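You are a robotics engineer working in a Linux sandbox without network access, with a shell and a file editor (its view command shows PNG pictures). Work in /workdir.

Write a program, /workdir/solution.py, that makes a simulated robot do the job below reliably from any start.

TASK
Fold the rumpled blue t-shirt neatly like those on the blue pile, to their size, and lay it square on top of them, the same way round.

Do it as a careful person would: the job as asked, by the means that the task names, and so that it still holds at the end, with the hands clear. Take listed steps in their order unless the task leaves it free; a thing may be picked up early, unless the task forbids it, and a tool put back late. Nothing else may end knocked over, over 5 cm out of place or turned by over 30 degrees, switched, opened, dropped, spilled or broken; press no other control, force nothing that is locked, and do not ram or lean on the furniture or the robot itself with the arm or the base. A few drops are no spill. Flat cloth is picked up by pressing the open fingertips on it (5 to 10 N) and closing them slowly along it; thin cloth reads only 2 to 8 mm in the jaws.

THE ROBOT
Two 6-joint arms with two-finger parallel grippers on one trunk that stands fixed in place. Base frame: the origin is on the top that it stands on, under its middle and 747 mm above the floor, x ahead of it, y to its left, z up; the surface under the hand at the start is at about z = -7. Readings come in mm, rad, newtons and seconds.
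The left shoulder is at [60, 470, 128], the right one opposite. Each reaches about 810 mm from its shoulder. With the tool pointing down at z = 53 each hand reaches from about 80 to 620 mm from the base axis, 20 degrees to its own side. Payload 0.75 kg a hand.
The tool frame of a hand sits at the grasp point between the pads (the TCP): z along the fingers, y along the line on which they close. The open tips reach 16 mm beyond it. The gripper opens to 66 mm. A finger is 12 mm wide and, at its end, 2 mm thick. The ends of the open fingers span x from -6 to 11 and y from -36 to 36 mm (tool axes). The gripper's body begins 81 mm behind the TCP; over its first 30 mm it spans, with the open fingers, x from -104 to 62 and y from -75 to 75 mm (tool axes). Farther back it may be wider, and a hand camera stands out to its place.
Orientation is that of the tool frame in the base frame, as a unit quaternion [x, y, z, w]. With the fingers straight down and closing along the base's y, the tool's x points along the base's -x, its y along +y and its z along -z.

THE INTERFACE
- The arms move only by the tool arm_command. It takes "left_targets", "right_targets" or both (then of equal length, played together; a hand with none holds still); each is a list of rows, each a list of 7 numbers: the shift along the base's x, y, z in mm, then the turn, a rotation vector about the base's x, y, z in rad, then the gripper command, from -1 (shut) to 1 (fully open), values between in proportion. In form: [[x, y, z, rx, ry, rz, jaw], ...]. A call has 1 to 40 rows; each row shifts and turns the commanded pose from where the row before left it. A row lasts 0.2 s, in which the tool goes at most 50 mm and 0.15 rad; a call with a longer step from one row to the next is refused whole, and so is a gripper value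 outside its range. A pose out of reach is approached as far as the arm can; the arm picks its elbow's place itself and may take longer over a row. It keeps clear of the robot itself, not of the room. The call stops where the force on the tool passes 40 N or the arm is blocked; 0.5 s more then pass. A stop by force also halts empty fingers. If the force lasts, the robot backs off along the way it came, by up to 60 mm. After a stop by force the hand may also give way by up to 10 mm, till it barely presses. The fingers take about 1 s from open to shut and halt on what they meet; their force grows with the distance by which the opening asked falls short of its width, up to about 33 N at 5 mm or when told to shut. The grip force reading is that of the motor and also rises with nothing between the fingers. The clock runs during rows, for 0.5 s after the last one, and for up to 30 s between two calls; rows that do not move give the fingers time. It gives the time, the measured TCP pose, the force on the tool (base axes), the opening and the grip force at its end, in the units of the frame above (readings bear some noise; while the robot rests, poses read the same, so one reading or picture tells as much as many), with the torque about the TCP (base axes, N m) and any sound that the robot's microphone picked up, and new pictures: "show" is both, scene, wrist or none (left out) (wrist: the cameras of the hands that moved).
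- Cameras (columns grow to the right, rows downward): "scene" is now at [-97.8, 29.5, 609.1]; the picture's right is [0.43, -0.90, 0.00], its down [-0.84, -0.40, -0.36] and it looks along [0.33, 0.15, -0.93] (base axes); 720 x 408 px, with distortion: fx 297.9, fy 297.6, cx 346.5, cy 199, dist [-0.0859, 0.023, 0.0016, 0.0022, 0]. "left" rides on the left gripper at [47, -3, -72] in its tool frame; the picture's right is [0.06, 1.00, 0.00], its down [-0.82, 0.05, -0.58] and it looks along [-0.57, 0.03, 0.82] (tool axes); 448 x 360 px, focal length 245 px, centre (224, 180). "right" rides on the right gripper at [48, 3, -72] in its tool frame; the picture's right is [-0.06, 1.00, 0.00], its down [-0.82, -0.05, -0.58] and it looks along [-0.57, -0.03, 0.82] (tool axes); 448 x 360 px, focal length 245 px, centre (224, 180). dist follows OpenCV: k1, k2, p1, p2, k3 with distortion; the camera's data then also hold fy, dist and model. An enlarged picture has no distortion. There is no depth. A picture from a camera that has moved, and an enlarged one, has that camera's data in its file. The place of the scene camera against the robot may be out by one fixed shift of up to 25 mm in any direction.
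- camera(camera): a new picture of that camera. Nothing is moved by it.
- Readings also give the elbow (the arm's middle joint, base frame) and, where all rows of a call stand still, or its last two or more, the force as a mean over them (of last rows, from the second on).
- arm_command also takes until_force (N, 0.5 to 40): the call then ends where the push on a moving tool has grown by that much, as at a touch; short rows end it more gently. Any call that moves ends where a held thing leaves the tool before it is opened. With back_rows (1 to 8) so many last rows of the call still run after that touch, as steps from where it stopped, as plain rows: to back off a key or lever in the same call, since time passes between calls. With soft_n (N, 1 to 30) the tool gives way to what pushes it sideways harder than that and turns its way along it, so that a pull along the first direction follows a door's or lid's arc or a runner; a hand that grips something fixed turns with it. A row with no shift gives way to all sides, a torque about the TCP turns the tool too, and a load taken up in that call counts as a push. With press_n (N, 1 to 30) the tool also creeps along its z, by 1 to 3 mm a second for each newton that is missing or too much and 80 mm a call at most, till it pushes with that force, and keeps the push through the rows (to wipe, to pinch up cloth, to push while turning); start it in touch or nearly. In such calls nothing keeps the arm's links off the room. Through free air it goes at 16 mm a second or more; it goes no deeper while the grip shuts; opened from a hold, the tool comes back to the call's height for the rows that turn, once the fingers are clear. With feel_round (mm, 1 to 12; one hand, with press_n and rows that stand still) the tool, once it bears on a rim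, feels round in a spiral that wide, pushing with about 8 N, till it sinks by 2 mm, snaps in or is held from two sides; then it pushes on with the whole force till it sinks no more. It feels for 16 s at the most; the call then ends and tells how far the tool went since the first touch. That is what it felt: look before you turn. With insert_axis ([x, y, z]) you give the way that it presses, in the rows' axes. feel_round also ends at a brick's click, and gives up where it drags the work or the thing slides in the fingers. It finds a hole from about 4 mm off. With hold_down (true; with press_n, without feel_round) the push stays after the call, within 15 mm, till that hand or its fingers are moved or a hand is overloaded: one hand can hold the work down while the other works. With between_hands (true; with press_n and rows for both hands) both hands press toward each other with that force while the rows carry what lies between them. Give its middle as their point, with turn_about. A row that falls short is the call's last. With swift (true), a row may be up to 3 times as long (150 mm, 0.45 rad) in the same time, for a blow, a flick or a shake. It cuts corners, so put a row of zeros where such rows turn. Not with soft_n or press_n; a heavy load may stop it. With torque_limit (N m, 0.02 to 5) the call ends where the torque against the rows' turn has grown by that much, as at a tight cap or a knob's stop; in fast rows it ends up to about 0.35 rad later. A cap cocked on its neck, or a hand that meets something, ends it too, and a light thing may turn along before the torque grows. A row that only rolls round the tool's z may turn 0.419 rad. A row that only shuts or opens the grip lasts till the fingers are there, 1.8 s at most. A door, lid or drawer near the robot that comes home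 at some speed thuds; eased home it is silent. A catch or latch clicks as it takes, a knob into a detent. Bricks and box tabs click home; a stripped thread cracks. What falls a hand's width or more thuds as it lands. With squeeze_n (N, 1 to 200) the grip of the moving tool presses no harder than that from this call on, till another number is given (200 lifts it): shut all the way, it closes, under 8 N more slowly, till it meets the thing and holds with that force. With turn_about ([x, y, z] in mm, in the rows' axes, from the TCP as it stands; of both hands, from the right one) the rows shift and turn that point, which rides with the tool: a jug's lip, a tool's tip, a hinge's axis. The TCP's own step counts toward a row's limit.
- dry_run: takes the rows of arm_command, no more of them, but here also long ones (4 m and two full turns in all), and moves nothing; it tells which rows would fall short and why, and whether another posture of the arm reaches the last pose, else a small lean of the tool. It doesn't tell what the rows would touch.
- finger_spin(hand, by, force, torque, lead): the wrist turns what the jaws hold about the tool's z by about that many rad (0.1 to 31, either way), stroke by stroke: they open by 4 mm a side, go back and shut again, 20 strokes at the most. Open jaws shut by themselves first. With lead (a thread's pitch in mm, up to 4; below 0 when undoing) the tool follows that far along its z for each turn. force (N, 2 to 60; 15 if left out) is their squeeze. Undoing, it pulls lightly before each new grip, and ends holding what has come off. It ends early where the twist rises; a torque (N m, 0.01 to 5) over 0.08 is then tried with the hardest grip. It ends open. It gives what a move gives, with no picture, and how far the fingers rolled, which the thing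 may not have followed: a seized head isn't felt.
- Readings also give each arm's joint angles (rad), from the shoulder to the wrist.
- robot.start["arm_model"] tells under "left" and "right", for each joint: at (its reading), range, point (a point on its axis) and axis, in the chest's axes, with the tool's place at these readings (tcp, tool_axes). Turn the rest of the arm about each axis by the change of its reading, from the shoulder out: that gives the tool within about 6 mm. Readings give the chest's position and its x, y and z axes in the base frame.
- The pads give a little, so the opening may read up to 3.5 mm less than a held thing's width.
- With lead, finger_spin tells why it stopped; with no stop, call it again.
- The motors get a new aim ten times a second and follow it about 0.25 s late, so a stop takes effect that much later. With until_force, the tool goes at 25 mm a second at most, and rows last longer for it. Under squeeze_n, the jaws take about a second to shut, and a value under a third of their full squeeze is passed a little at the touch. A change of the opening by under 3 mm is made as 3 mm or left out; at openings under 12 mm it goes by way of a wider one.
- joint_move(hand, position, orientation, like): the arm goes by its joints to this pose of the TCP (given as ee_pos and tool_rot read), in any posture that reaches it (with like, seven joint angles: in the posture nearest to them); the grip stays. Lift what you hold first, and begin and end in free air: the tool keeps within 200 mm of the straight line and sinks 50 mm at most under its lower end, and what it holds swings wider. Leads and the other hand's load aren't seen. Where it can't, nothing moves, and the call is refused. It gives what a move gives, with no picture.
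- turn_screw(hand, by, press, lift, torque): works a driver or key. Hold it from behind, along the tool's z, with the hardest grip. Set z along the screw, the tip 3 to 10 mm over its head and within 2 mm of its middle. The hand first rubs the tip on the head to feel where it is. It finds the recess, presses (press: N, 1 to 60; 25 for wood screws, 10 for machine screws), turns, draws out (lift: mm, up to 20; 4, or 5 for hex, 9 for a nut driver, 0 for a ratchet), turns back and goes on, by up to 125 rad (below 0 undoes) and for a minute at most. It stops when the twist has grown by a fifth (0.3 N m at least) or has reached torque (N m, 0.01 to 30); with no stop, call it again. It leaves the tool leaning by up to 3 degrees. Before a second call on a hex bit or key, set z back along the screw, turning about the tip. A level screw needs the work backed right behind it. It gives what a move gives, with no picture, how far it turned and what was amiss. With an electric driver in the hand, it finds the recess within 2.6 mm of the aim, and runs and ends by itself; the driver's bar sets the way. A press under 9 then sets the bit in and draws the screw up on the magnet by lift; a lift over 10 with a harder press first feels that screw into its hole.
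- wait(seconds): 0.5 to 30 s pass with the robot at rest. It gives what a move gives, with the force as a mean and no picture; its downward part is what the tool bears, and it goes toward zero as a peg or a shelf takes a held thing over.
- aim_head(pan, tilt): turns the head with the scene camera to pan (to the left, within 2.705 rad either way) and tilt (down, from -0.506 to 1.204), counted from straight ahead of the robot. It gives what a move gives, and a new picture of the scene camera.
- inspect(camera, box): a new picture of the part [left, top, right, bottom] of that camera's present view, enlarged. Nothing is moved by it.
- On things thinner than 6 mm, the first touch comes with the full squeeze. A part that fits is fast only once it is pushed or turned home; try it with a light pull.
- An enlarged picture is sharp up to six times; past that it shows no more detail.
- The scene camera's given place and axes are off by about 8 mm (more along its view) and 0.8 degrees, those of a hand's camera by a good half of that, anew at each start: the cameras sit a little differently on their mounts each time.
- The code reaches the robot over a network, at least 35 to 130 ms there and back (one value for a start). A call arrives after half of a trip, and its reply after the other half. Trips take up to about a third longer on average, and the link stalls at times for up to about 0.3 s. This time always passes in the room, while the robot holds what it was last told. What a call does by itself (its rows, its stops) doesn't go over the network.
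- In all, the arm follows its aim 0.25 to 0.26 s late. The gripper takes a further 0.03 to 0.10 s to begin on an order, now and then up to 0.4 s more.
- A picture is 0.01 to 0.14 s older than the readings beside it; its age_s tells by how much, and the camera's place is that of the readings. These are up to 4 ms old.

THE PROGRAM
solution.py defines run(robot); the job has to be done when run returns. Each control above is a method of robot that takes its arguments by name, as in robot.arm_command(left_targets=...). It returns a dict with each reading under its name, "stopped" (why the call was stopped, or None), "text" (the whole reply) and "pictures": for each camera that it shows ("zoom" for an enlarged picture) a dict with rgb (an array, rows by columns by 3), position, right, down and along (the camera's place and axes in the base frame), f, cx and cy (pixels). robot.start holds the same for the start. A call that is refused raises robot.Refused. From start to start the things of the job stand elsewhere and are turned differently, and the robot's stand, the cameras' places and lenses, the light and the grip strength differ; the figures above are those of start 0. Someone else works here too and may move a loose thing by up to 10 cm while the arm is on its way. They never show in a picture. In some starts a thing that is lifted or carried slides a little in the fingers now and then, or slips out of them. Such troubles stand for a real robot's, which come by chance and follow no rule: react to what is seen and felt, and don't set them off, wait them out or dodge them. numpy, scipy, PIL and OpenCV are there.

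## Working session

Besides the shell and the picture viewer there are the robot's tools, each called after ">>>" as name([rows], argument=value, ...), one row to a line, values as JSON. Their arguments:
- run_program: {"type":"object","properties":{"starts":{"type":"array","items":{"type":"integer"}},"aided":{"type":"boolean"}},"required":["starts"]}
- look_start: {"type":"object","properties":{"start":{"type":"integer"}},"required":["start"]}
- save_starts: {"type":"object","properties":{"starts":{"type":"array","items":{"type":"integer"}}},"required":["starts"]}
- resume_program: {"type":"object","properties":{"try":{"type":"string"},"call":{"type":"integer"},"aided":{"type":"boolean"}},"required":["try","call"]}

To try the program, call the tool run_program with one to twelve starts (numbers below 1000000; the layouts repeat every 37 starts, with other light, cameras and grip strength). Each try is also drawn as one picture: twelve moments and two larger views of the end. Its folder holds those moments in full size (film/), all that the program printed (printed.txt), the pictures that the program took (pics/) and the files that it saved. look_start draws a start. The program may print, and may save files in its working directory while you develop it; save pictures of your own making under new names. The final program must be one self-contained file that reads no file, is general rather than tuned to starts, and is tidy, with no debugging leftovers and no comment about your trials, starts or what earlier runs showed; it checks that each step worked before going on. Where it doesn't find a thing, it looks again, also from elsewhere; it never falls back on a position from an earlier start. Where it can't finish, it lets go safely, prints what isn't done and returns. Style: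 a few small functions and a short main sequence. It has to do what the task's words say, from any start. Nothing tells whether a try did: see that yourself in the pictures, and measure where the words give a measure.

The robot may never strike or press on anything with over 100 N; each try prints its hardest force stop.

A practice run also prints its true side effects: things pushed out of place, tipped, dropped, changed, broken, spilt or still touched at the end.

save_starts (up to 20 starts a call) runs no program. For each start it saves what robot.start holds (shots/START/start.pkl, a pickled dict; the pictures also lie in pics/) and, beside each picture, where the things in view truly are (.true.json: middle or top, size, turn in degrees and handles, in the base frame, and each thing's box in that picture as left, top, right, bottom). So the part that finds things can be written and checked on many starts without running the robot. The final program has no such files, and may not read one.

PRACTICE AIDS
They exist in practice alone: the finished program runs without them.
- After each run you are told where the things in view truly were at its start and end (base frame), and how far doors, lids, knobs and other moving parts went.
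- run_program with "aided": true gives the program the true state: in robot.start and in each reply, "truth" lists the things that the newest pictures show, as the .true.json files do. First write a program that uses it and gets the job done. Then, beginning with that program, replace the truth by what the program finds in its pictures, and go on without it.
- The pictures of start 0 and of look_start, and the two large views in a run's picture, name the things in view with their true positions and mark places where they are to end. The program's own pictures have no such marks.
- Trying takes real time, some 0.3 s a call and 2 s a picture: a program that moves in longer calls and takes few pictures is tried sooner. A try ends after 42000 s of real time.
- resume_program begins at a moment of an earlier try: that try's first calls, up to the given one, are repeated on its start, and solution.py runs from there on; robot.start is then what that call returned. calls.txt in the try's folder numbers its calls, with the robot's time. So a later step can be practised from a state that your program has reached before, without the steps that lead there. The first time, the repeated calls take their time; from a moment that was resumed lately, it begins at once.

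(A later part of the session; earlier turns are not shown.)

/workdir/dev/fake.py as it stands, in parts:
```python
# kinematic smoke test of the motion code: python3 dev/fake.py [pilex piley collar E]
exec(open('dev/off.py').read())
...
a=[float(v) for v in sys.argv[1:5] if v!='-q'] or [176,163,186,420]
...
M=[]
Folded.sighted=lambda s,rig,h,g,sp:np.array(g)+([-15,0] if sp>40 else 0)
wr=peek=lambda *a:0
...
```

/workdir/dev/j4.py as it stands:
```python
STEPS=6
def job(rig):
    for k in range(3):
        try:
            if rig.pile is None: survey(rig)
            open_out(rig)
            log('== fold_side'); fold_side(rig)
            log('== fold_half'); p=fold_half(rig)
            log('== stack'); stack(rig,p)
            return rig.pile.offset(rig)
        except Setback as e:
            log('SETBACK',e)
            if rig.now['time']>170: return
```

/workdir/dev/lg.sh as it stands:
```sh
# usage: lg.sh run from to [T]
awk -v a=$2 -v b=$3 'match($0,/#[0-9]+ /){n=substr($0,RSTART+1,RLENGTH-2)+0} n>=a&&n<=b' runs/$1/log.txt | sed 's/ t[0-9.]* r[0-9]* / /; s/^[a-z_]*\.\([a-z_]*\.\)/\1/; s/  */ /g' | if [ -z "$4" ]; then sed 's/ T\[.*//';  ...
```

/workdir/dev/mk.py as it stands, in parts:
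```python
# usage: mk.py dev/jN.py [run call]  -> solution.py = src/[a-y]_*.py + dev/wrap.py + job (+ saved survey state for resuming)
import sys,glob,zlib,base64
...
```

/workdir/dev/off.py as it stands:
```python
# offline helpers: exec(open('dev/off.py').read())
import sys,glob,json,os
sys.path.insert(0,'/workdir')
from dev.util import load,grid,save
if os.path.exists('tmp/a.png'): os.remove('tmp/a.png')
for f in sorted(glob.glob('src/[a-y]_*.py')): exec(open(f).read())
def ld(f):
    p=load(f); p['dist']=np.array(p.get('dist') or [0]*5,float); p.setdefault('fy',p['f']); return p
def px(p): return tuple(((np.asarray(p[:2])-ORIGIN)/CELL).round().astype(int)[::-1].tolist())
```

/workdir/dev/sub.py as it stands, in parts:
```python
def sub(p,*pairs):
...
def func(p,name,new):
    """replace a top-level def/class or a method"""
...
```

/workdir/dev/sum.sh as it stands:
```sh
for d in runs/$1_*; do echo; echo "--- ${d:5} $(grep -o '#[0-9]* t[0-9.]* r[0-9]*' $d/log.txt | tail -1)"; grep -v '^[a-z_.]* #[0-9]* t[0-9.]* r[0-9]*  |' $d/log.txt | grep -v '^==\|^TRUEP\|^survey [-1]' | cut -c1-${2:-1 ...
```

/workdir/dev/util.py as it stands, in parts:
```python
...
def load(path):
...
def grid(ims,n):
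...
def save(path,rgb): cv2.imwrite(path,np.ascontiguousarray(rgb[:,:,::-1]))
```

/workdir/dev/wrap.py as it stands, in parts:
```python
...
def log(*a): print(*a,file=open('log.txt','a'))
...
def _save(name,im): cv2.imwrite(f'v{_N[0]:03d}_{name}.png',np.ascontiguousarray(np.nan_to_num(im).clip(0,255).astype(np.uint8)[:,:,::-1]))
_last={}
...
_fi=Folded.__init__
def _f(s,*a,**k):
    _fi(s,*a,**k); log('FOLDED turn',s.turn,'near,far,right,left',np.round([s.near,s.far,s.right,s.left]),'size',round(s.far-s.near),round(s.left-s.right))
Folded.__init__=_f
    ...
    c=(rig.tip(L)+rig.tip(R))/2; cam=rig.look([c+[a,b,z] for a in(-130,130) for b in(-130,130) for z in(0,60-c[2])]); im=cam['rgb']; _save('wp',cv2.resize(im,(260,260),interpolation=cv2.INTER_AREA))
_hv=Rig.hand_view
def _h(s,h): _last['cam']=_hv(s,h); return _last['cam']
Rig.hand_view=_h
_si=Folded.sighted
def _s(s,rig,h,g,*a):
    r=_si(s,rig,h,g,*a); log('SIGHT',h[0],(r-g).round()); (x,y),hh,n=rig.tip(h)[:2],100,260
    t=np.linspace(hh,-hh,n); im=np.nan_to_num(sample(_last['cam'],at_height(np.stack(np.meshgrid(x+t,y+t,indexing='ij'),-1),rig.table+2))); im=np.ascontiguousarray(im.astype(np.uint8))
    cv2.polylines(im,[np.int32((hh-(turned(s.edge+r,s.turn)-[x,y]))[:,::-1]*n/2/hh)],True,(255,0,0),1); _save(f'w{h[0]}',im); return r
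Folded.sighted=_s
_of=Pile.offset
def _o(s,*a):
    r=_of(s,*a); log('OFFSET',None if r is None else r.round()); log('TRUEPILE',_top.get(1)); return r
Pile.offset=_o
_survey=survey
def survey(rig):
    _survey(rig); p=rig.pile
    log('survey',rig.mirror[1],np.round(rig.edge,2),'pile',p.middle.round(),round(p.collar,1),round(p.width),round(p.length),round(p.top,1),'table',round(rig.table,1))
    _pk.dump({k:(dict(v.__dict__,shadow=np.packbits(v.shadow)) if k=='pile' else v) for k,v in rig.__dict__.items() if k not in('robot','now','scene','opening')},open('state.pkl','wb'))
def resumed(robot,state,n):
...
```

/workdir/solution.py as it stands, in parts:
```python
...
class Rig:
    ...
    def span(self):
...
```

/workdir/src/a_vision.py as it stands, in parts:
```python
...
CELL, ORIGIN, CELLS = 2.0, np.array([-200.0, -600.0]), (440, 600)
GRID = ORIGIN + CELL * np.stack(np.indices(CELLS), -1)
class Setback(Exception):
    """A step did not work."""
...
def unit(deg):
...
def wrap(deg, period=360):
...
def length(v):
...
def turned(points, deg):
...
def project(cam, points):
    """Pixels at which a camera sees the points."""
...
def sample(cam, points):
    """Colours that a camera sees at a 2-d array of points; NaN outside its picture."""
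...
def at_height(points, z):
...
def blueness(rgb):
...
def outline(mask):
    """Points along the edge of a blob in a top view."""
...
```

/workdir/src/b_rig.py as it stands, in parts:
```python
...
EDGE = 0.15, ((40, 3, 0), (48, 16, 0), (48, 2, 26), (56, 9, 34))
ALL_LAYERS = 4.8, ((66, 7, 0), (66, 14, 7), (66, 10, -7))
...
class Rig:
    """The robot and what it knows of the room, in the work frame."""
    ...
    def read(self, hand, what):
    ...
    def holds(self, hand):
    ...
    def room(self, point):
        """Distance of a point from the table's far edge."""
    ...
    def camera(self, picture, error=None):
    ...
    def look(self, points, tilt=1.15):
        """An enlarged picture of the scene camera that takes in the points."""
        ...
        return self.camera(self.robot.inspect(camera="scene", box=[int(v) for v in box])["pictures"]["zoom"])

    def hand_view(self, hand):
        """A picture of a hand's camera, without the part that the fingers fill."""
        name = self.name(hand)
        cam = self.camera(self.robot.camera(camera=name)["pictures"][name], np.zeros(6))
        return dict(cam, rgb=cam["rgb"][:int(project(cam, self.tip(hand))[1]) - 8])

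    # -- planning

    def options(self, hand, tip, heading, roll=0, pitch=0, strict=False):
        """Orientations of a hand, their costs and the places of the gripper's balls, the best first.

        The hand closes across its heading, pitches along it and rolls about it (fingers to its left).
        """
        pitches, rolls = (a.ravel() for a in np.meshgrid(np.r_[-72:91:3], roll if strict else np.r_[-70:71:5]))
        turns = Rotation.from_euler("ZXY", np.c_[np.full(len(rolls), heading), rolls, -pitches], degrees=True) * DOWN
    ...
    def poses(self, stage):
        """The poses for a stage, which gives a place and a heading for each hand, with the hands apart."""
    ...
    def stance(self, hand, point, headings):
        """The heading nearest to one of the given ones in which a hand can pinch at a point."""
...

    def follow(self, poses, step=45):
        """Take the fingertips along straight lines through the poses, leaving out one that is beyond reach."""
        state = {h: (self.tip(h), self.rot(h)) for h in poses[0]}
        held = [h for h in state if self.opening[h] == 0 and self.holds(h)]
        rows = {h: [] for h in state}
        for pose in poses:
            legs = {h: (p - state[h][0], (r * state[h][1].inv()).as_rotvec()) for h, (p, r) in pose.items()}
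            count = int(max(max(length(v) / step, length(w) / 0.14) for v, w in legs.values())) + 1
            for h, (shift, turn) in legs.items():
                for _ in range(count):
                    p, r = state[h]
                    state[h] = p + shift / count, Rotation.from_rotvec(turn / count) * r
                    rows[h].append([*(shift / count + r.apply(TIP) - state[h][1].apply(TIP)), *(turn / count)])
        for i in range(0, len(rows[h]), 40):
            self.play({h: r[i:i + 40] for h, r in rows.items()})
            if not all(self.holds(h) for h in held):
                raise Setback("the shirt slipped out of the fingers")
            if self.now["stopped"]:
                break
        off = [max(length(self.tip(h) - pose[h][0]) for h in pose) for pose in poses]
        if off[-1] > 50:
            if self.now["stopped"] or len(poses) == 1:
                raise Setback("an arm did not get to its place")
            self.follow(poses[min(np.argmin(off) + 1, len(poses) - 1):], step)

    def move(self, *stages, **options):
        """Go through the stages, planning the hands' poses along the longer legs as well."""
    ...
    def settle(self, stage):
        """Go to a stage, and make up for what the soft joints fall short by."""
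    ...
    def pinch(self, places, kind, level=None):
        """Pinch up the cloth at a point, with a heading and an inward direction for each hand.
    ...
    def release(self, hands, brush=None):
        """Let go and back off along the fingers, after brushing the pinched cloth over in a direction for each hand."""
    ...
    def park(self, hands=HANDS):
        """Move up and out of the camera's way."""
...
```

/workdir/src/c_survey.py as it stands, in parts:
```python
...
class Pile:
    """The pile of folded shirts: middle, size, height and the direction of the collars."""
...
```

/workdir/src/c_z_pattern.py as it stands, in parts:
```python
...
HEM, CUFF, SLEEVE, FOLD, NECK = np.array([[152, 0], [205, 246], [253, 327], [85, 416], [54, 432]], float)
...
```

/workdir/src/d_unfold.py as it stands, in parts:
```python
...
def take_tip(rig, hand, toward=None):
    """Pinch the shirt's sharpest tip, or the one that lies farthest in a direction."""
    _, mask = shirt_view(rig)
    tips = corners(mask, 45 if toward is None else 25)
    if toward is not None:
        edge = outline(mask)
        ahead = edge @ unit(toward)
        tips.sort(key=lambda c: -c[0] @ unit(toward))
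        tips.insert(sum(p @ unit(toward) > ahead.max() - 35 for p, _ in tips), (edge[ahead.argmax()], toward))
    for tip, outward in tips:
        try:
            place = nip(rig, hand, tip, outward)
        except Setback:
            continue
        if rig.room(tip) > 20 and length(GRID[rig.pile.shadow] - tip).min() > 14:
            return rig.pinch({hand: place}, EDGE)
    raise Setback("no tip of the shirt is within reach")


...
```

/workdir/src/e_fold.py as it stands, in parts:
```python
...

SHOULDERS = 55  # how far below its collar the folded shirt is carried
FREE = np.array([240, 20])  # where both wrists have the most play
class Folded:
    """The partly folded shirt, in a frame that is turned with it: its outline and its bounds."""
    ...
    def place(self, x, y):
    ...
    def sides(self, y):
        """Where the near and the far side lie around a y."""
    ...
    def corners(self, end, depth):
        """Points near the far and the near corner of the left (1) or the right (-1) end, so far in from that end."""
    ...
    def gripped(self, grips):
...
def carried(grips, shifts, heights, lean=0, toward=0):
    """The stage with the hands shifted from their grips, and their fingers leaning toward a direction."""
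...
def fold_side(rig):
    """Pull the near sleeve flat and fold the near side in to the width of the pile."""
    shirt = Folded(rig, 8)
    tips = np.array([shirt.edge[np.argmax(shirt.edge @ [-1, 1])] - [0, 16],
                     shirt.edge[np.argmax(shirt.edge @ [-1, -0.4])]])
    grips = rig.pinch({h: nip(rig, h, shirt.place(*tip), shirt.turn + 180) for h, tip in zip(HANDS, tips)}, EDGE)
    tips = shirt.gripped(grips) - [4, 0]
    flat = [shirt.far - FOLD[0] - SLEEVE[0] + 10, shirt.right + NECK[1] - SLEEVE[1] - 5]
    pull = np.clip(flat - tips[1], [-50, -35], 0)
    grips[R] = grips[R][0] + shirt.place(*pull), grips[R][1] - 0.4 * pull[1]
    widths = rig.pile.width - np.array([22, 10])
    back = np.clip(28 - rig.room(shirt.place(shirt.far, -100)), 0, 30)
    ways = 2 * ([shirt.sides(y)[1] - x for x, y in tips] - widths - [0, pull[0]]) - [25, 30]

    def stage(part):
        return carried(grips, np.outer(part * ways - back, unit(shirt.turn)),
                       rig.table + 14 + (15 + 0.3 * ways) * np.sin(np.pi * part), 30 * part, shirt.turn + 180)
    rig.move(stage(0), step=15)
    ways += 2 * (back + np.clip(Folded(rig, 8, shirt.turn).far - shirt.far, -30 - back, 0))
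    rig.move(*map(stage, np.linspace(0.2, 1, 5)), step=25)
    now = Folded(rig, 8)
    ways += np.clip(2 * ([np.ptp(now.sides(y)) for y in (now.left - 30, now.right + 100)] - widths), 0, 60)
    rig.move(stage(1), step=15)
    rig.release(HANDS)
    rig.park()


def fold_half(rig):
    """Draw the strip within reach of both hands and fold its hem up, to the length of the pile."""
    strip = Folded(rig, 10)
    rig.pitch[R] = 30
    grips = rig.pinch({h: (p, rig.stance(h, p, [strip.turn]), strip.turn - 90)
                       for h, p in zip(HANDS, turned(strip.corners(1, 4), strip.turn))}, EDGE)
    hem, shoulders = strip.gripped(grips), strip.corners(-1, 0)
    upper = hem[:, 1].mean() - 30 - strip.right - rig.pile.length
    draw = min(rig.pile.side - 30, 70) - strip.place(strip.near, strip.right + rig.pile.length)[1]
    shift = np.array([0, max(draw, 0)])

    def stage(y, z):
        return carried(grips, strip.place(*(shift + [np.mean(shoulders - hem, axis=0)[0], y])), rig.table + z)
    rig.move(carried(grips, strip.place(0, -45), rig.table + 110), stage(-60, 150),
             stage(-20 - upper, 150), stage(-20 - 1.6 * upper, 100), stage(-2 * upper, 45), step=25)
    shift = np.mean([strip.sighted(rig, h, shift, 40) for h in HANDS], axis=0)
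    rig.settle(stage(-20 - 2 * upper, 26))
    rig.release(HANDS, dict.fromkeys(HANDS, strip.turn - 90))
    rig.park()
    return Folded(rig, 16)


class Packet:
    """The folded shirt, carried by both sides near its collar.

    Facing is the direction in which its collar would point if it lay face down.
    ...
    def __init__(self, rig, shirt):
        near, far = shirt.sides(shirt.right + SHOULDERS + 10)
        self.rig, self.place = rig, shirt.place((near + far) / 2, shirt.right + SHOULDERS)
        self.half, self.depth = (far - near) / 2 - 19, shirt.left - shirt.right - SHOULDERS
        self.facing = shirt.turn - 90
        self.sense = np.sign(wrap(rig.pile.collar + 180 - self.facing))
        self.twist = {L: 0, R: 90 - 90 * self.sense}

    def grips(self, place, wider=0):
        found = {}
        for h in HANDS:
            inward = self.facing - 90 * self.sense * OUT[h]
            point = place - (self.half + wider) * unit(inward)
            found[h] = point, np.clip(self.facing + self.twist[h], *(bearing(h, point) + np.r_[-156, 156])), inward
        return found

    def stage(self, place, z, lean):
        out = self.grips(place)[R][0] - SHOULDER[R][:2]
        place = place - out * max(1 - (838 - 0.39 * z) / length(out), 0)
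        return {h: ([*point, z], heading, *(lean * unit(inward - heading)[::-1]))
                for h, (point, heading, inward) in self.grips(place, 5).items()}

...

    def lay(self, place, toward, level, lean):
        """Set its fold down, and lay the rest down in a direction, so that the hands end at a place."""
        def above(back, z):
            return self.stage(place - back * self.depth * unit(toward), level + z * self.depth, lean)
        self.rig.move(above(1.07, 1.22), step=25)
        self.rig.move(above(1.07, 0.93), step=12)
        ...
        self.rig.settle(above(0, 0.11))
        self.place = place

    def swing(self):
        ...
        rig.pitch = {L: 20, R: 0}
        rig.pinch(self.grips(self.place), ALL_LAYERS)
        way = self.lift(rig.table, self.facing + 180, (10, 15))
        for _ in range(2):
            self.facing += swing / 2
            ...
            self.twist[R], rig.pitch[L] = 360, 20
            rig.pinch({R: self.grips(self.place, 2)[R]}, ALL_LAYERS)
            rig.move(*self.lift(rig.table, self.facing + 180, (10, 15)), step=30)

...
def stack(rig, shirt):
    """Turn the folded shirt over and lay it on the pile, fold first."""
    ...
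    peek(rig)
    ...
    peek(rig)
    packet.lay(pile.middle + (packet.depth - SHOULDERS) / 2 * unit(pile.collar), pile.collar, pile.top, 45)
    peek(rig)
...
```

View /workdir/tmp/a.png

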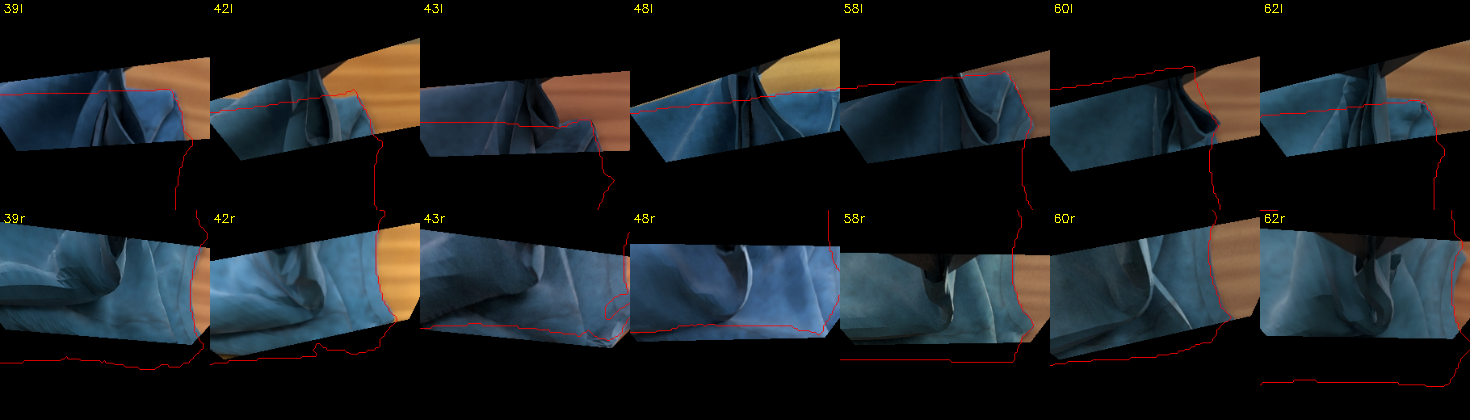

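```bash
cd /workdir && python3 dev/tops.py 5 0.75 047_start43:0:10 047_start41:0:5; bash dev/lg.sh 047_start41 12 32 | cut -c1-170
```

```text
press.move #14 |r [95,-272,49] h144 t4 F[1,1,5] g40.0
press.settle #15 |r [96,-273,6] h144 t3 F[1,1,6] g40.0
press.grip #16 |r [96,-272,-2] h144 t3 F[0,-3,18] g40.5
pinch.grip #17 stopped in row 1 (left hand): the force on the tool passed its limit at 57 N (th |r [95,-274,-2] h144 t3 F[0,-1,0] g31.7
pinch.shift #18 |r [94,-278,67] h144 t2 F[0,2,-6] g14.3
press.settle #19 |r [97,-267,16] h144 t17 F[0,0,6] g48.4
press.settle #20 |r [96,-269,12] h144 t17 F[1,0,6] g48.4
press.grip #21 |r [96,-269,11] h144 t17 F[-1,0,6] g48.4
SHORT 21 5 ["the arm would meet the robot's body; short by 0.0"]
press.grip #22 |r [96,-269,8] h144 t17 F[1,0,6] g48.4
SHORT 22 5 ["the arm would meet the robot's body; short by 0.0"]
press.grip #23 |r [96,-269,7] h144 t17 F[0,0,7] g48.4
SHORT 23 5 ["the arm would meet the robot's body; short by 0.0"]
press.grip #24 |r [96,-270,7] h144 t17 F[0,-1,5] g48.4
SHORT 24 5 ["the arm would meet the robot's body; short by 0.0"]
pinch.grip #25 |r [97,-269,7] h144 t17 F[-1,0,6] g2.4
pinch.shift #26 |r [97,-275,34] h144 t16 F[0,1,-7] g2.4
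release.grip #27 |l [299,480,235] h-45 t1 F[-1,0,0] g26.0
release.move #28 |l [300,480,328] h-45 t0 F[-6,-1,-8] g26.0
park.move #29 |l [302,480,242] h-45 t1 F[9,1,4] g26.0
trail.move #30 |r [242,66,514] h71 t80 F[-3,-11,-10] g2.2
trail.grip #31 |r [242,67,515] h71 t80 F[-3,-12,-10] g2.2
trail.move #32 |r [238,-420,37] h90 t2 F[-1,1,6] g2.2
```

View /workdir/tmp/a.png

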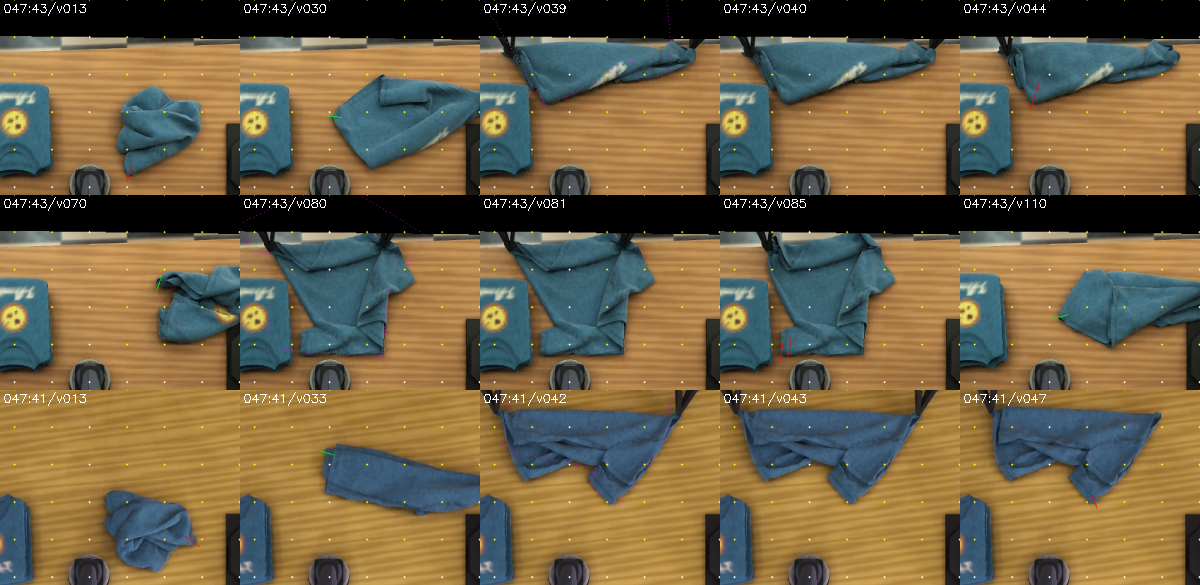

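```bash
cd /workdir && bash dev/lg.sh 047_start43 45 58 | grep -v "^0\|HOLD" | cut -c1-120;  bash dev/lg.sh 047_start43 86 101 | cut -c1-120; grep -h "^survey [-1]\|TRUEPILE" runs/047_*/log.txt | sed 's/np.float64//g; s/  */ /g' | awk '/^survey/{printf "\n%s",$0; n=0} /^TRUE/{if(n++==0) printf " %s",$0}' | cut -c1-170
```

```text
press.move #45 |r [232,45,51] h70 t5 F[1,2,3] g39.6
press.settle #46 |r [227,45,7] h70 t3 F[1,2,4] g39.6
press.grip #47 |r [228,46,-6] h70 t3 F[0,4,10] g39.8
press.grip #48 |r [228,46,-6] h70 t3 F[2,5,12] g39.8
pinch.grip #49 |r [232,45,-6] h70 t3 F[-1,-8,8] g0.0
pinch.shift #50 |r [228,41,35] h70 t4 F[1,1,-4] g14.0
press.settle #51 |r [228,46,20] h70 t15 F[2,11,0] g48.1
press.grip #52 |r [230,46,13] h70 t16 F[1,6,3] g48.1
press.grip #53 |r [230,49,10] h70 t16 F[0,4,8] g47.6
PILE MOVED 53 pinch.press.grip [ 0. 1. -3. 0.]
press.grip #54 |r [230,49,8] h70 t16 F[0,-1,9] g47.6
pinch.grip #55 |r [230,48,0] h70 t16 F[1,1,2] g0.0
PILE MOVED 55 take_tip.pinch.grip [0. 0. 3. 0.]
pinch.shift #56 |r [229,45,48] h71 t16 F[-1,1,-5] g14.0
press.settle #57 |r [252,34,14] h69 t2 F[6,14,-1] g48.1
press.grip #58 |r [252,35,6] h69 t2 F[3,9,0] g48.1
press.move #86 |r [83,74,60] h83 t4 F[0,2,3] g40.2
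press.settle #87 |r [79,77,14] h83 t9 F[0,1,16] g40.0
PILE MOVED 87 pinch.press.settle [4. 8. 9. 0.]
press.grip #88 |r [79,77,14] h83 t10 F[1,-2,11] g40.2
pinch.grip #89 |r [75,77,13] h83 t9 F[-1,-2,4] g0.0
PILE MOVED 89 take_tip.pinch.grip [7. 7. 0. 4.]
pinch.shift #90 |r [78,72,59] h82 t7 F[0,0,-5] g14.0
PILE MOVED 90 take_tip.pinch.shift [-1. -2. -9. -1.]
press.settle #91 |r [82,76,30] h83 t11 F[1,-12,0] g48.1
press.grip #92 |r [82,78,18] h83 t11 F[-1,3,4] g48.1
press.grip #93 |r [82,78,1] h83 t11 F[0,2,3] g48.1
press.grip #94 |r [82,78,-6] h83 t11 F[-2,2,15] g47.6
pinch.grip #95 |r [73,80,-8] h83 t11 F[-3,-4,5] g0.0
PILE MOVED 95 take_tip.pinch.grip [ 1. 5. 0. -2.]
pinch.shift #96 |r [81,75,37] h83 t11 F[-1,0,-4] g14.0
press.settle #97 |r [94,52,12] h82 t2 F[1,15,-2] g48.1
press.grip #98 |r [94,53,3] h82 t2 F[0,11,0] g48.1
press.grip #99 |r [94,56,-2] h82 t2 F[0,3,3] g48.1
press.grip #100 |r [94,59,-6] h82 t3 F[-1,3,12] g48.1
press.grip #101 |r [94,59,-6] h82 t3 F[1,5,13] g48.1

survey 1.0 [4.e+02 4.e-02] pile [183. 233.] 178.3 190 231 53.3 table -4.0 TRUEPILE {'centre': [184.0, 233.0, 45.0], 'yaw': 88.0}
survey -1.0 [ 5.92e+02 -8.00e-02] pile [ 81. 245.] 3.4 189 227 57.3 table -4.0 TRUEPILE {'centre': [84.0, -242.0, 49.0], 'yaw': -94.0}
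survey 1.0 [ 4.4e+02 -7.0e-02] pile [204. 246.] -176.8 193 230 51.6 table -4.0 TRUEPILE {'centre': [203.0, 245.0, 43.0], 'yaw': 93.0}
survey 1.0 [ 3.68e+02 -4.00e-02] pile [136. 187.] -180.0 186 228 54.9 table -4.0 TRUEPILE {'centre': [136.0, 185.0, 47.0], 'yaw': 89.0}
survey 1.0 [ 4.2e+02 -1.1e-01] pile [176. 162.] -173.4 192 230 54.3 table -4.0 TRUEPILE {'centre': [176.0, 163.0, 45.0], 'yaw': 96.0}
survey -1.0 [ 6.84e+02 -1.90e-01] pile [158. 219.] 3.4 188 226 60.9 table -4.0 TRUEPILE {'centre': [160.0, -225.0, 52.0], 'yaw': -94.0}
survey 1.0 [ 4.36e+02 -3.00e-02] pile [205. 153.] -180.0 186 226 54.8 table -4.0 TRUEPILE {'centre': [203.0, 152.0, 49.0], 'yaw': 89.0}
survey 1.0 [ 4.8e+02 -5.0e-02] pile [239. 299.] -175.6 187 226 56.1 table -4.0 TRUEPILE {'centre': [237.0, 298.0, 49.0], 'yaw': 93.0}
survey 1.0 [ 3.68e+02 -1.00e-01] pile [113. 224.] -172.4 190 233 54.1 table -4.0 TRUEPILE {'centre': [114.0, 224.0, 46.0], 'yaw': 96.0}
survey 1.0 [440. 0.] pile [217. 209.] -180.0 190 226 54.0 table -4.0 TRUEPILE {'centre': [215.0, 210.0, 48.0], 'yaw': 89.0}
```

```bash
cd /workdir && cat > dev/sight.py <<'EOF'
exec(open('dev/off.py').read())
import re,pickle
o=[]; errs=[]
for d in sorted(sum([glob.glob('runs/'+x) for x in sys.argv[1:]],[])):
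    s=open(d+'/log.txt').read()
    if 'SIGHT' not in s: continue
    st=pickle.load(open(d+'/state.pkl','rb')); a,b=s.split('== fold_half')[:2]
    la=[l for l in a.split('\n') if ' T[' in l][-1]; k=int(re.search(r'#(\d+)',la)[1])+1; T0=np.array(eval(la.split(' T')[-1]))
    lb=[l for l in b.split('SIGHT')[0].split('\n') if ' T[' in l][-1]; T1=np.array(eval(lb.split(' T')[-1]))
    tips={h:np.array(eval(re.search(r'\|%s (\S+)'%h[0],lb)[1]),float) for h in HANDS}
    true=(T1-T0)[4,:2]; turn=float(re.search(r'FOLDED turn (\S+)',b)[1]); mask=np.load(f'{d}/m{k:03d}.npz')['mask']
    votes=np.zeros(CELLS); ims=[]
    for h in HANDS:
        nm=h if st['mirror'][1]>0 else HANDS[h==L]
        cam=ld(sorted(glob.glob(f'{d}/pics/*_{nm}.png'))[1]); cam.update({k:cam[k]*st['mirror'] for k in("position","right","down","along")})
        cam['rgb']=cam['rgb'][:int(project(cam,tips[h])[1])-8]
        view=sample(cam,at_height(GRID,0)); ims.append(view)
        seen=ndimage.binary_erosion(np.isfinite(view[...,0]),iterations=2)&(length(GRID-tips[h][:2])<150)
        bl=blueness(view); lim=np.percentile(blueness(np.float32(cam['rgb'])),85)
        eye,tip=cam['position'],tips[h]
        passing=eye[:2]+(GRID-eye[:2])*(eye[2]-tip[2])/(eye[2]+3)
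        free=((passing-tip[:2])@unit(turn+90)<-30)
        votes+=seen*((bl>lim-0.55)*free*0.3-(bl<lim-0.75))
    f=cv2.matchTemplate(np.pad(np.float32(votes),200),np.float32(mask),cv2.TM_CCORR)
    sh=(np.stack(np.indices(f.shape),-1)-200)*CELL
    guess=np.array([np.mean([tips[h][0] for h in HANDS]),0]); P=GRID[mask]; e=P[P[:,1]<P[:,1].min()+90]
    guess=np.array([guess[0]-e[:,0].mean()-12,np.mean([tips[h][1] for h in HANDS])-85-P[:,1].min()])
    f=f-0.01*length(sh-guess)**2-1e4*(length(sh-guess)>70); est=sh[np.unravel_index(f.argmax(),f.shape)]
    print(d[5:],'true-guess',(true-guess).round(),'est-true',est-true); errs.append(est-true)
    im=np.ascontiguousarray(np.nan_to_num(np.where(np.isfinite(ims[0]),ims[0],ims[1])).astype(np.uint8)); im[votes<0,0]=255
    for p in outline(mask)+est: cv2.circle(im,px(p),0,(255,255,0),-1)
    c=px((tips[L]+tips[R])/2); o.append(cv2.resize(im[c[1]-70:c[1]+70,c[0]-75:c[0]+15][::-1,::-1],None,fx=1.3,fy=1.3))
print(np.mean(errs,0),np.std(errs,0)); save('tmp/a.png',grid(o,min(len(o),12)))
EOF
python3 dev/sight.py '046_*' '047_*' 2>&1 | tail -20
```

```text
046_start39 true-guess [-7. 16.] est-true [-10.  -2.]
046_start40 true-guess [1. 6.] est-true [ 3. -3.]
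046_start45 true-guess [ 6. -4.] est-true [-16.   1.]
046_start60 true-guess [-14.  -2.] est-true [ 3. 20.]
047_start39 true-guess [ 2. -1.] est-true [-22.  -4.]
047_start41 true-guess [-2. 10.] est-true [2. 0.]
047_start42 true-guess [-3.  0.] est-true [-11.   9.]
047_start43 true-guess [-22.  -4.] est-true [-43. -18.]
047_start45 true-guess [  3. -12.] est-true [-20.   0.]
047_start46 true-guess [-8. -2.] est-true [ 21. -11.]
047_start48 true-guess [ -6. -26.] est-true [  3. -11.]
047_start58 true-guess [ 3. -0.] est-true [-12.  -1.]
047_start60 true-guess [-22.  -3.] est-true [10. 16.]
047_start62 true-guess [-9. -4.] est-true [-34. -10.]
[-9. -1.] [16.79285562 10.07117528]
```

View /workdir/tmp/a.png

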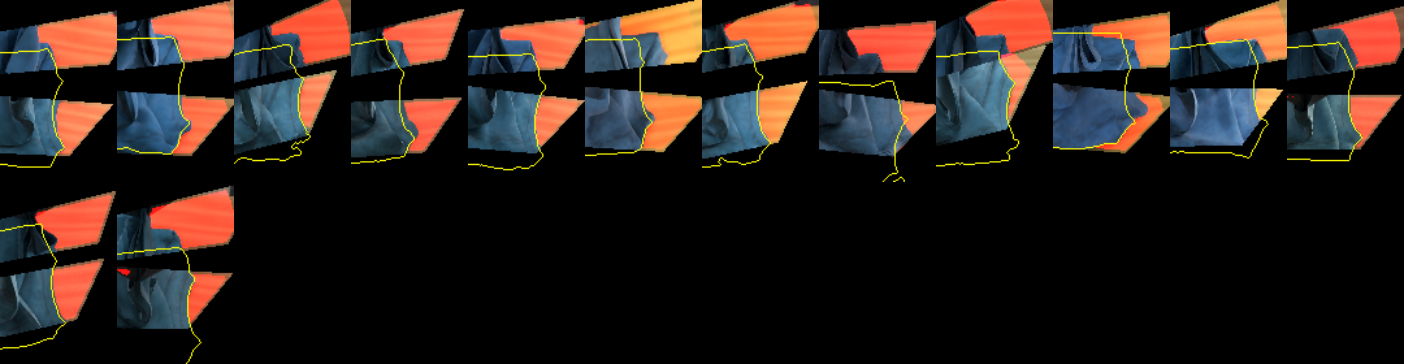

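```bash
cd /workdir && grep -H "left the tool" runs/0[34]*/log.txt | sed 's/log.txt:/ /; s/ t[0-9.]* r[0-9]* / /; s/the held thing[^|]*//; s/ T\[.*//; s/ F\[[^]]*\]//g; s/ h[-0-9]* t[0-9]*//g' | cut -c6-150 | tail -20
cat > /tmp/ed.py <<'EOF'
exec(open('dev/sub.py').read())
B='src/b_rig.py'; E='src/e_fold.py'; D='src/d_unfold.py'; C='src/c_survey.py'
sub(D,'.min() > 14:','.min() > 30:')
func(E,'sighted','''
    def sighted(self, rig, guess):
        """How far the collar end has been drawn; dark places are the arms and count neither way."""
        end = self.points[self.points[:, 1] < self.right + 150]
        around = self.place(*(guess + [end[:, 0].mean(), self.right])) + 170 * unit(np.r_[0:360:45]).T
        view = sample(rig.look(at_height(around, 0)), at_height(GRID, rig.table + 6))
        cloth, red = blueness(view) > rig.blue, np.nan_to_num(view[..., 0])
        votes = np.where(cloth, 1.0, -1.0 * (red > 0.5 * np.percentile(red[red > 0], 80)))
        votes *= (turned(GRID, -self.turn)[..., 1] < self.right + guess[1] + 65) & (rig.room(GRID) > 5)
        shifts = guess + np.mgrid[-45:46:3, -45:46:3].reshape(2, -1).T
        cells = (turned(end + shifts[:, None], self.turn) - ORIGIN) / CELL
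        scores = ndimage.map_coordinates(votes, cells.T, order=1).sum(0)
        return shifts[np.argmax(scores - 0.03 * length(shifts - guess) ** 2)]
''')
func(E,'fold_half','''
def fold_half(rig):
    """Draw the strip within reach of both hands and fold its hem up, to the length of the pile."""
    strip = Folded(rig, 10)
    rig.pitch[R] = 30
    grips = rig.pinch({h: (p, rig.stance(h, p, [strip.turn]), strip.turn - 90)
                       for h, p in zip(HANDS, turned(strip.corners(1, 4), strip.turn))}, EDGE)
    short = np.clip(2 * rig.pile.length - NECK[1] + 32, 50, SHOULDERS - 2)
    across, along = [strip.sides(strip.right + short).mean(), strip.right + short] - strip.gripped(grips).mean(0)
    draw = min(rig.pile.side - 30, 70) - strip.place(strip.near, strip.right + rig.pile.length)[1]
    shift = np.array([-10, max(draw, 0)])

    def stage(y, z, x=0):
        return carried(grips, strip.place(*(shift + [across + x, y])), rig.table + z)
    rig.move(carried(grips, strip.place(0, -45), rig.table + 110), stage(-60, 150, 10), step=25)
    rig.pitch[R] = 12
    rig.move(stage(0.52 * along, 150, 15), stage(0.68 * along, 135, 20), step=25)
    shift = strip.sighted(rig, shift)
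    rig.pitch[R] = 30
    rig.move(stage(0.82 * along, 100), stage(0.95 * along, 45), step=25)
    rig.settle(stage(along, 26))
    rig.release(HANDS, dict.fromkeys(HANDS, strip.turn - 90))
    rig.park()
    return Folded(rig, 16)
''')
sub(E,'SHOULDERS = 55','SHOULDERS = 62',
'''    def stage(self, place, z, lean):''','''    def stage(self, place, z, lean, wider=0):''','self.grips(place, 5).items()','self.grips(place, wider).items()',
'''    def lay(self, place, toward, level, lean):
        """Set its fold down, and lay the rest down in a direction, so that the hands end at a place."""
        def above(back, z):
            return self.stage(place - back * self.depth * unit(toward), level + z * self.depth, lean)
''','''    def lay(self, place, toward, level, lean, skew=0):
        """Set its fold down, and lay the rest down in a direction, so that the hands end at a place."""
        def above(back, z):
            return self.stage(place - back * (self.depth * unit(toward) + [0, skew]), level + z * self.depth, lean, lean / 9)
''',
'''        rig.pinch(self.grips(self.place), ALL_LAYERS)
''','''        rig.pinch(self.grips(self.place), ALL_LAYERS)
        self.half -= 8
''','self.grips(self.place, 2)[R]','self.grips(self.place, 4)[R]',
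'''unit(pile.collar), pile.collar, pile.top, 45)''','''unit(pile.collar) + [0, 8], pile.collar, pile.top, 45, 22)''')
s=open(B).read(); i=s.index('    def hand_view'); j=s.index('    # -- planning'); open(B,'w').write(s[:i]+s[j:])
sub(B,'''    def follow(self, poses, step=45):''','''    def follow(self, poses, step=45, again=True):''',
'''            if not all(self.holds(h) for h in held):''','''            if not all(self.holds(h) for h in held) or held and "left the tool" in str(self.now["stopped"]):''',
'''            if self.now["stopped"] or len(poses) == 1:
                raise Setback("an arm did not get to its place")
            self.follow(poses[min(np.argmin(off) + 1, len(poses) - 1):], step)''','''            if not again:
                raise Setback("an arm did not get to its place")
            self.follow(poses[min(np.argmin(off) + 1, len(poses) - 1):], step, len(poses) > 1 and not self.now["stopped"])''')
W='dev/wrap.py'
s=open(W).read(); i=s.index('_hv=Rig.hand_view'); j=s.index('_of=Pile.offset')
s=s[:i]+'''_si=Folded.sighted
def _neck(rig):
    t=[t for t in rig.now.get('truth') or [] if 'own_corners' in t]
    return (np.array(t[0]['neck'])*rig.mirror)[:2] if t else None
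_lk=Rig.look
def _l(s,*a): _last['cam']=_lk(s,*a); return _last['cam']
def _s(s,rig,g):
    Rig.look=_l; r=_si(s,rig,g); Rig.look=_lk; (x,y),hh,n=s.place((s.near+s.far)/2,s.right+g[1]),170,260
    t=np.linspace(hh,-hh,n); im=np.nan_to_num(sample(_last['cam'],at_height(np.stack(np.meshgrid(x+t,y+t,indexing='ij'),-1),rig.table+6))); im=np.ascontiguousarray(im.astype(np.uint8))
    cv2.polylines(im,[np.int32((hh-(turned(s.edge+r,s.turn)-[x,y]))[:,::-1]*n/2/hh)],True,(255,0,0),1); _save('ws',im)
    tr=None if s.neck is None or _neck(rig) is None else turned(_neck(rig)-s.neck,-s.turn)
    log('SIGHT',(r-g).round(),'err',tr is not None and (r-tr).round())
    return r if tr is None or length(r-tr)<9 else tr
Folded.sighted=_s
'''+s[j:]
s=s.replace("_fi(s,*a,**k); log(","_fi(s,*a,**k); s.neck=_neck(a[0]); log(")
open(W,'w').write(s)
sub('dev/fake.py','lambda s,rig,h,g,sp:np.array(g)+([-15,0] if sp>40 else 0)','lambda s,rig,g:np.array(g)')
EOF
python3 /tmp/ed.py && python3 dev/fake.py 184 232 177 416 | sed -n '/^fold_half/,/^stack/p' | sed 's/, /,/g' | sed -n 6,17p
cat > /tmp/t.py <<'EOF'
exec(open('dev/off.py').read())
import pickle,time
d='runs/047_start58'; st=pickle.load(open(d+'/state.pkl','rb'))
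class X: start={}
rig=Rig(X()); p=Pile.__new__(Pile); p.__dict__=st['pile']; p.shadow=np.unpackbits(p.shadow)[:CELLS[0]*CELLS[1]].reshape(CELLS)>0; st['pile']=p; rig.__dict__.update(st)
zs=sorted(glob.glob(d+'/pics/*_zoom.png')); f=zs[-4]
rig.look=lambda *a: rig.camera(ld(f))
s=Folded(rig,10); print(s.left-s.right); t=time.time(); print(s.sighted(rig,np.array([20,-14])),time.time()-t)
EOF
python3 /tmp/t.py
```

```text
038_start42/ open_out.lay_out.move #76 stopped in row 6 (right hand): |l [64,68,326] g2.6 |r [-23,-307,314] g0.0 
038_start43/ take_tip.pinch.shift #106 stopped in row 1 (right hand): |r [5,-210,16] g0.0 
047_start41/ swing.lay.move #135 stopped in row 3 (right hand): |l [396,87,139] g0.9 |r [409,-139,127] g5.9 
047_start45/ stack.turn_over.move #114 stopped in row 7 (right hand): |l [240,104,253] g7.2 |r [258,-58,238] g0.4 
047_start58/ stack.turn_over.move #112 stopped in row 10 (left hand): |l [242,109,256] g0.0 |r [253,-63,243] g7.9 
047_start62/ stack.turn_over.move #114 stopped in row 7 (left hand): |l [242,104,257] g0.0 |r [245,-56,241] g8.0 
   l [359,86,43] h-0 r-3 p-0 c0 | r [217,86,43] h10 r-3 p30 c0
   l [359,86,8] h-0 r-3 p-0 c0 | r [217,86,8] h10 r-3 p33 c0
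   l [359,41,110] h-0 r0 p-0 c0 | r [217,41,110] h10 r0 p30 c0
   l [358,195,150] h-0 r0 p-0 c0 | r [216,195,150] h10 r35 p30 c92
   l [363,70,150] h-0 r0 p-0 c0 | r [221,70,150] h10 r0 p24 c4
   l [368,13,135] h-0 r-5 p3 c2 | r [226,13,135] h10 r0 p21 c2
   l [348,-37,100] h0 r-5 p12 c5 | r [206,-37,100] h10 r0 p30 c0
   l [348,-83,45] h-0 r-10 p15 c13 | r [206,-83,45] h10 r0 p33 c0
   l [348,-101,26] h-0 r-15 p12 c20 | r [206,-101,26] h10 r0 p30 c0
   l [339,-128,122] h-0 r-25 p24 c61 | r [184,-143,118] h10 r0 p30 c0
   l [339,-128,150] h-0 r-30 p18 c76 | r [184,-143,150] h10 r0 p21 c11
   l [329,24,172] h-11 r0 p6 c1 | r [213,-227,172] h19 r0 p-0 c0
422.33124800051644
[ 2 -2] 0.3919558525085449
```

```bash
cd /workdir && bash dev/lg.sh 047_start41 127 140 T| cut -c1-230; bash dev/lg.sh 047_start46 122 146 | grep -v press | cut -c1-150
```

```text
press.settle #127 |l [221,-104,12] h-86 t23 F[-1,3,8] g65.8 |r [369,-93,9] h94 t7 F[3,2,4] g66.0 T[[339,-113,12],[297,-76,13],[312,-58,13],[228,-51,3],[305,-149,-1]]
press.grip #128 |l [221,-105,12] h-86 t23 F[0,4,11] g65.8 |r [369,-93,1] h94 t7 F[2,2,14] g64.9 T[[340,-114,2],[298,-76,12],[313,-58,13],[228,-52,3],[305,-151,1]]
press.grip #129 |l [221,-106,12] h-86 t23 F[-2,4,11] g65.8 |r [369,-93,1] h94 t7 F[-2,-2,11] g64.9 T[[340,-114,2],[298,-76,12],[313,-58,13],[228,-52,3],[306,-151,1]]
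pinch.grip #130 |l [231,-105,11] h-86 t24 F[2,6,9] g9.7 |r [362,-88,1] h94 t8 F[-4,1,13] g7.5 T[[347,-109,0],[299,-76,7],[315,-59,11],[235,-52,8],[310,-148,3]]
pinch.shift #131 |l [229,-97,16] h-86 t21 F[4,-4,-3] g9.0 |r [357,-94,10] h94 t10 F[-6,-2,-7] g6.4 T[[340,-111,7],[295,-74,10],[313,-60,13],[234,-45,11],[302,-150,0]]
swing.move #132 |l [226,84,276] h-176 t34 F[-5,-9,-8] g8.8 |r [245,-38,267] h4 t22 F[5,28,6] g6.6 T[[230,-21,266],[248,35,266],[267,17,261],[256,94,247],[181,12,253]]
lay.move #133 |l [391,41,218] h-180 t22 F[1,-21,4] g9.0 |r [401,-87,220] h5 t13 F[-14,11,-8] g7.3 T[[387,-68,216],[409,-11,213],[427,-30,213],[424,46,193],[345,-34,193]]
lay.move #134 |l [404,47,158] h-178 t18 F[-11,-15,-3] g9.9 |r [412,-85,164] h5 t11 F[-4,28,2] g7.7 T[[398,-64,160],[421,-5,155],[438,-26,155],[435,50,134],[361,-29,141]]
lay.move #135 stopped in row 3 (right hand): the held thing left the tool; the commanded pose |l [396,87,139] h-174 t17 F[-3,2,-1] g0.9 |r [409,-139,127] h-1 t5 F[-1,-1,-1] g5.9 T[[391,-132,115],[427,-117,74],[445,-117,80],[401,-7
SHORT 135 10 []
SETBACK an arm did not get to its place
pinch.shift #122 |l [214,-84,18] h-95 t20 F[3,1,-4] g6.7 |r [349,-106,14] h85 t10 F[-4,1,-6] g6.1
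swing.move #123 |l [225,93,280] h-176 t34 F[-6,1,-7] g6.3 |r [255,-51,264] h4 t21 F[6,16,6] g5.2
lay.move #124 |l [390,52,207] h-179 t23 F[-12,0,-5] g6.5 |r [398,-99,215] h4 t12 F[-12,1,-7] g5.2
lay.move #125 |l [401,57,160] h-177 t20 F[2,-15,6] g6.7 |r [411,-96,163] h4 t11 F[0,14,3] g5.2
lay.move #126 |l [268,54,59] h-176 t23 F[10,-35,2] g7.4 |r [276,-110,59] h2 t10 F[7,34,-2] g5.6
lay.settle #127 |l [228,52,25] h-176 t23 F[9,-35,1] g7.6 |r [238,-113,25] h3 t10 F[5,34,-3] g5.6
release.grip #128 |r [242,-133,15] h2 t7 F[1,2,-2] g25.6
release.move #129 |r [243,-141,103] h2 t1 F[-1,1,-6] g25.6
pinch.grip #133 |r [235,-106,3] h-176 t8 F[-2,-1,11] g5.2
pinch.shift #134 |r [231,-112,20] h-176 t6 F[2,6,-7] g5.0
swing.move #135 |l [297,56,179] h-176 t25 F[-4,3,-5] g6.1 |r [308,-106,186] h-177 t14 F[-1,0,-5] g4.9
turn_over.move #137 |l [232,105,270] h3 t50 F[-2,2,-5] g5.0 |r [241,-63,273] h5 t47 F[-4,-1,-3] g4.7
lay.move #139 |l [35,292,266] h3 t54 F[5,0,-5] g5.0 |r [44,126,257] h3 t44 F[1,-12,-6] g4.7
lay.move #140 |l [27,294,218] h4 t47 F[-6,-1,3] g5.0 |r [41,132,220] h3 t45 F[0,2,3] g4.7
lay.move #141 |l [171,299,126] h3 t35 F[0,-4,5] g4.9 |r [175,136,125] h4 t45 F[0,3,3] g4.7
lay.settle #142 |l [209,302,80] h3 t41 F[-2,-1,8] g5.0 |r [215,136,73] h3 t44 F[-4,-8,0] g4.7
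OFFSET [10. -9.]
TRUEPILE {'centre': [160.0, -225.0, 52.0], 'yaw': -94.0}
release.grip #145 |l [208,300,81] h3 t41 F[0,0,-1] g25.9 |r [218,136,73] h2 t44 F[-4,-9,2] g25.6
release.shift #146 |l [207,342,79] h5 t41 F[7,-2,-2] g25.9 |r [220,100,57] h1 t43 F[5,12,-2] g25.6
```

```bash
cd /workdir && cat > /tmp/ed.py <<'EOF'
exec(open('dev/sub.py').read())
E='src/e_fold.py'
sub(E,'    def grips(self, place, wider=0):','    def grips(self, place):','(self.half + wider) * unit','self.span / 2 * unit',
'self.half, self.depth = (far - near) / 2 - 19,','self.span, self.depth = far - near - 38,',
'''    def stage(self, place, z, lean, wider=0):
''','''    def stage(self, place, z, lean):
        """The hands keep the span that they have, so that the soft joints pull no harder than at the pinch."""
        self.span = self.rig.span()
''','self.grips(place, wider).items()','self.grips(place).items()',', lean, lean / 9)',', lean)','        self.half -= 8\n','',
'''            rig.pinch({R: self.grips(self.place, 4)[R]}, ALL_LAYERS)''','''            self.place += rig.tip(L)[:2] - self.grips(self.place)[L][0]
            rig.pinch({R: self.grips(self.place - [0, 6])[R]}, ALL_LAYERS)''','np.array([22, 10])','np.array([18, 10])')
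EOF
python3 /tmp/ed.py && python3 dev/fake.py 135 229 3 620 -q && python3 dev/mk.py dev/j4.py; grep -c "keep the span" solution.py
```

```text
fold_side
fold_half
stack
0Traceback (most recent call last):
  File "/workdir/dev/fake.py", line 47, in <module>
    print('stack'); stack(rig,p)
                    ~~~~~^^^^^^^
  File "<string>", line 188, in stack
  File "<string>", line 171, in swing
numpy._core._exceptions._UFuncOutputCastingError: Cannot cast ufunc 'add' output from dtype('float64') to dtype('int64') with casting rule 'same_kind'
```

```bash
cd /workdir && sed -i 's/self.place += rig.tip/self.place = self.place + rig.tip/' src/e_fold.py && python3 dev/fake.py 135 229 3 620 -q && python3 dev/mk.py dev/j4.py; grep -c "keep the span" solution.py; python3 -m pyflakes solution.py 2>&1 | head
```

```text
fold_side
fold_half
stack
lay
trail
1
python3.13: No module named pyflakes
```

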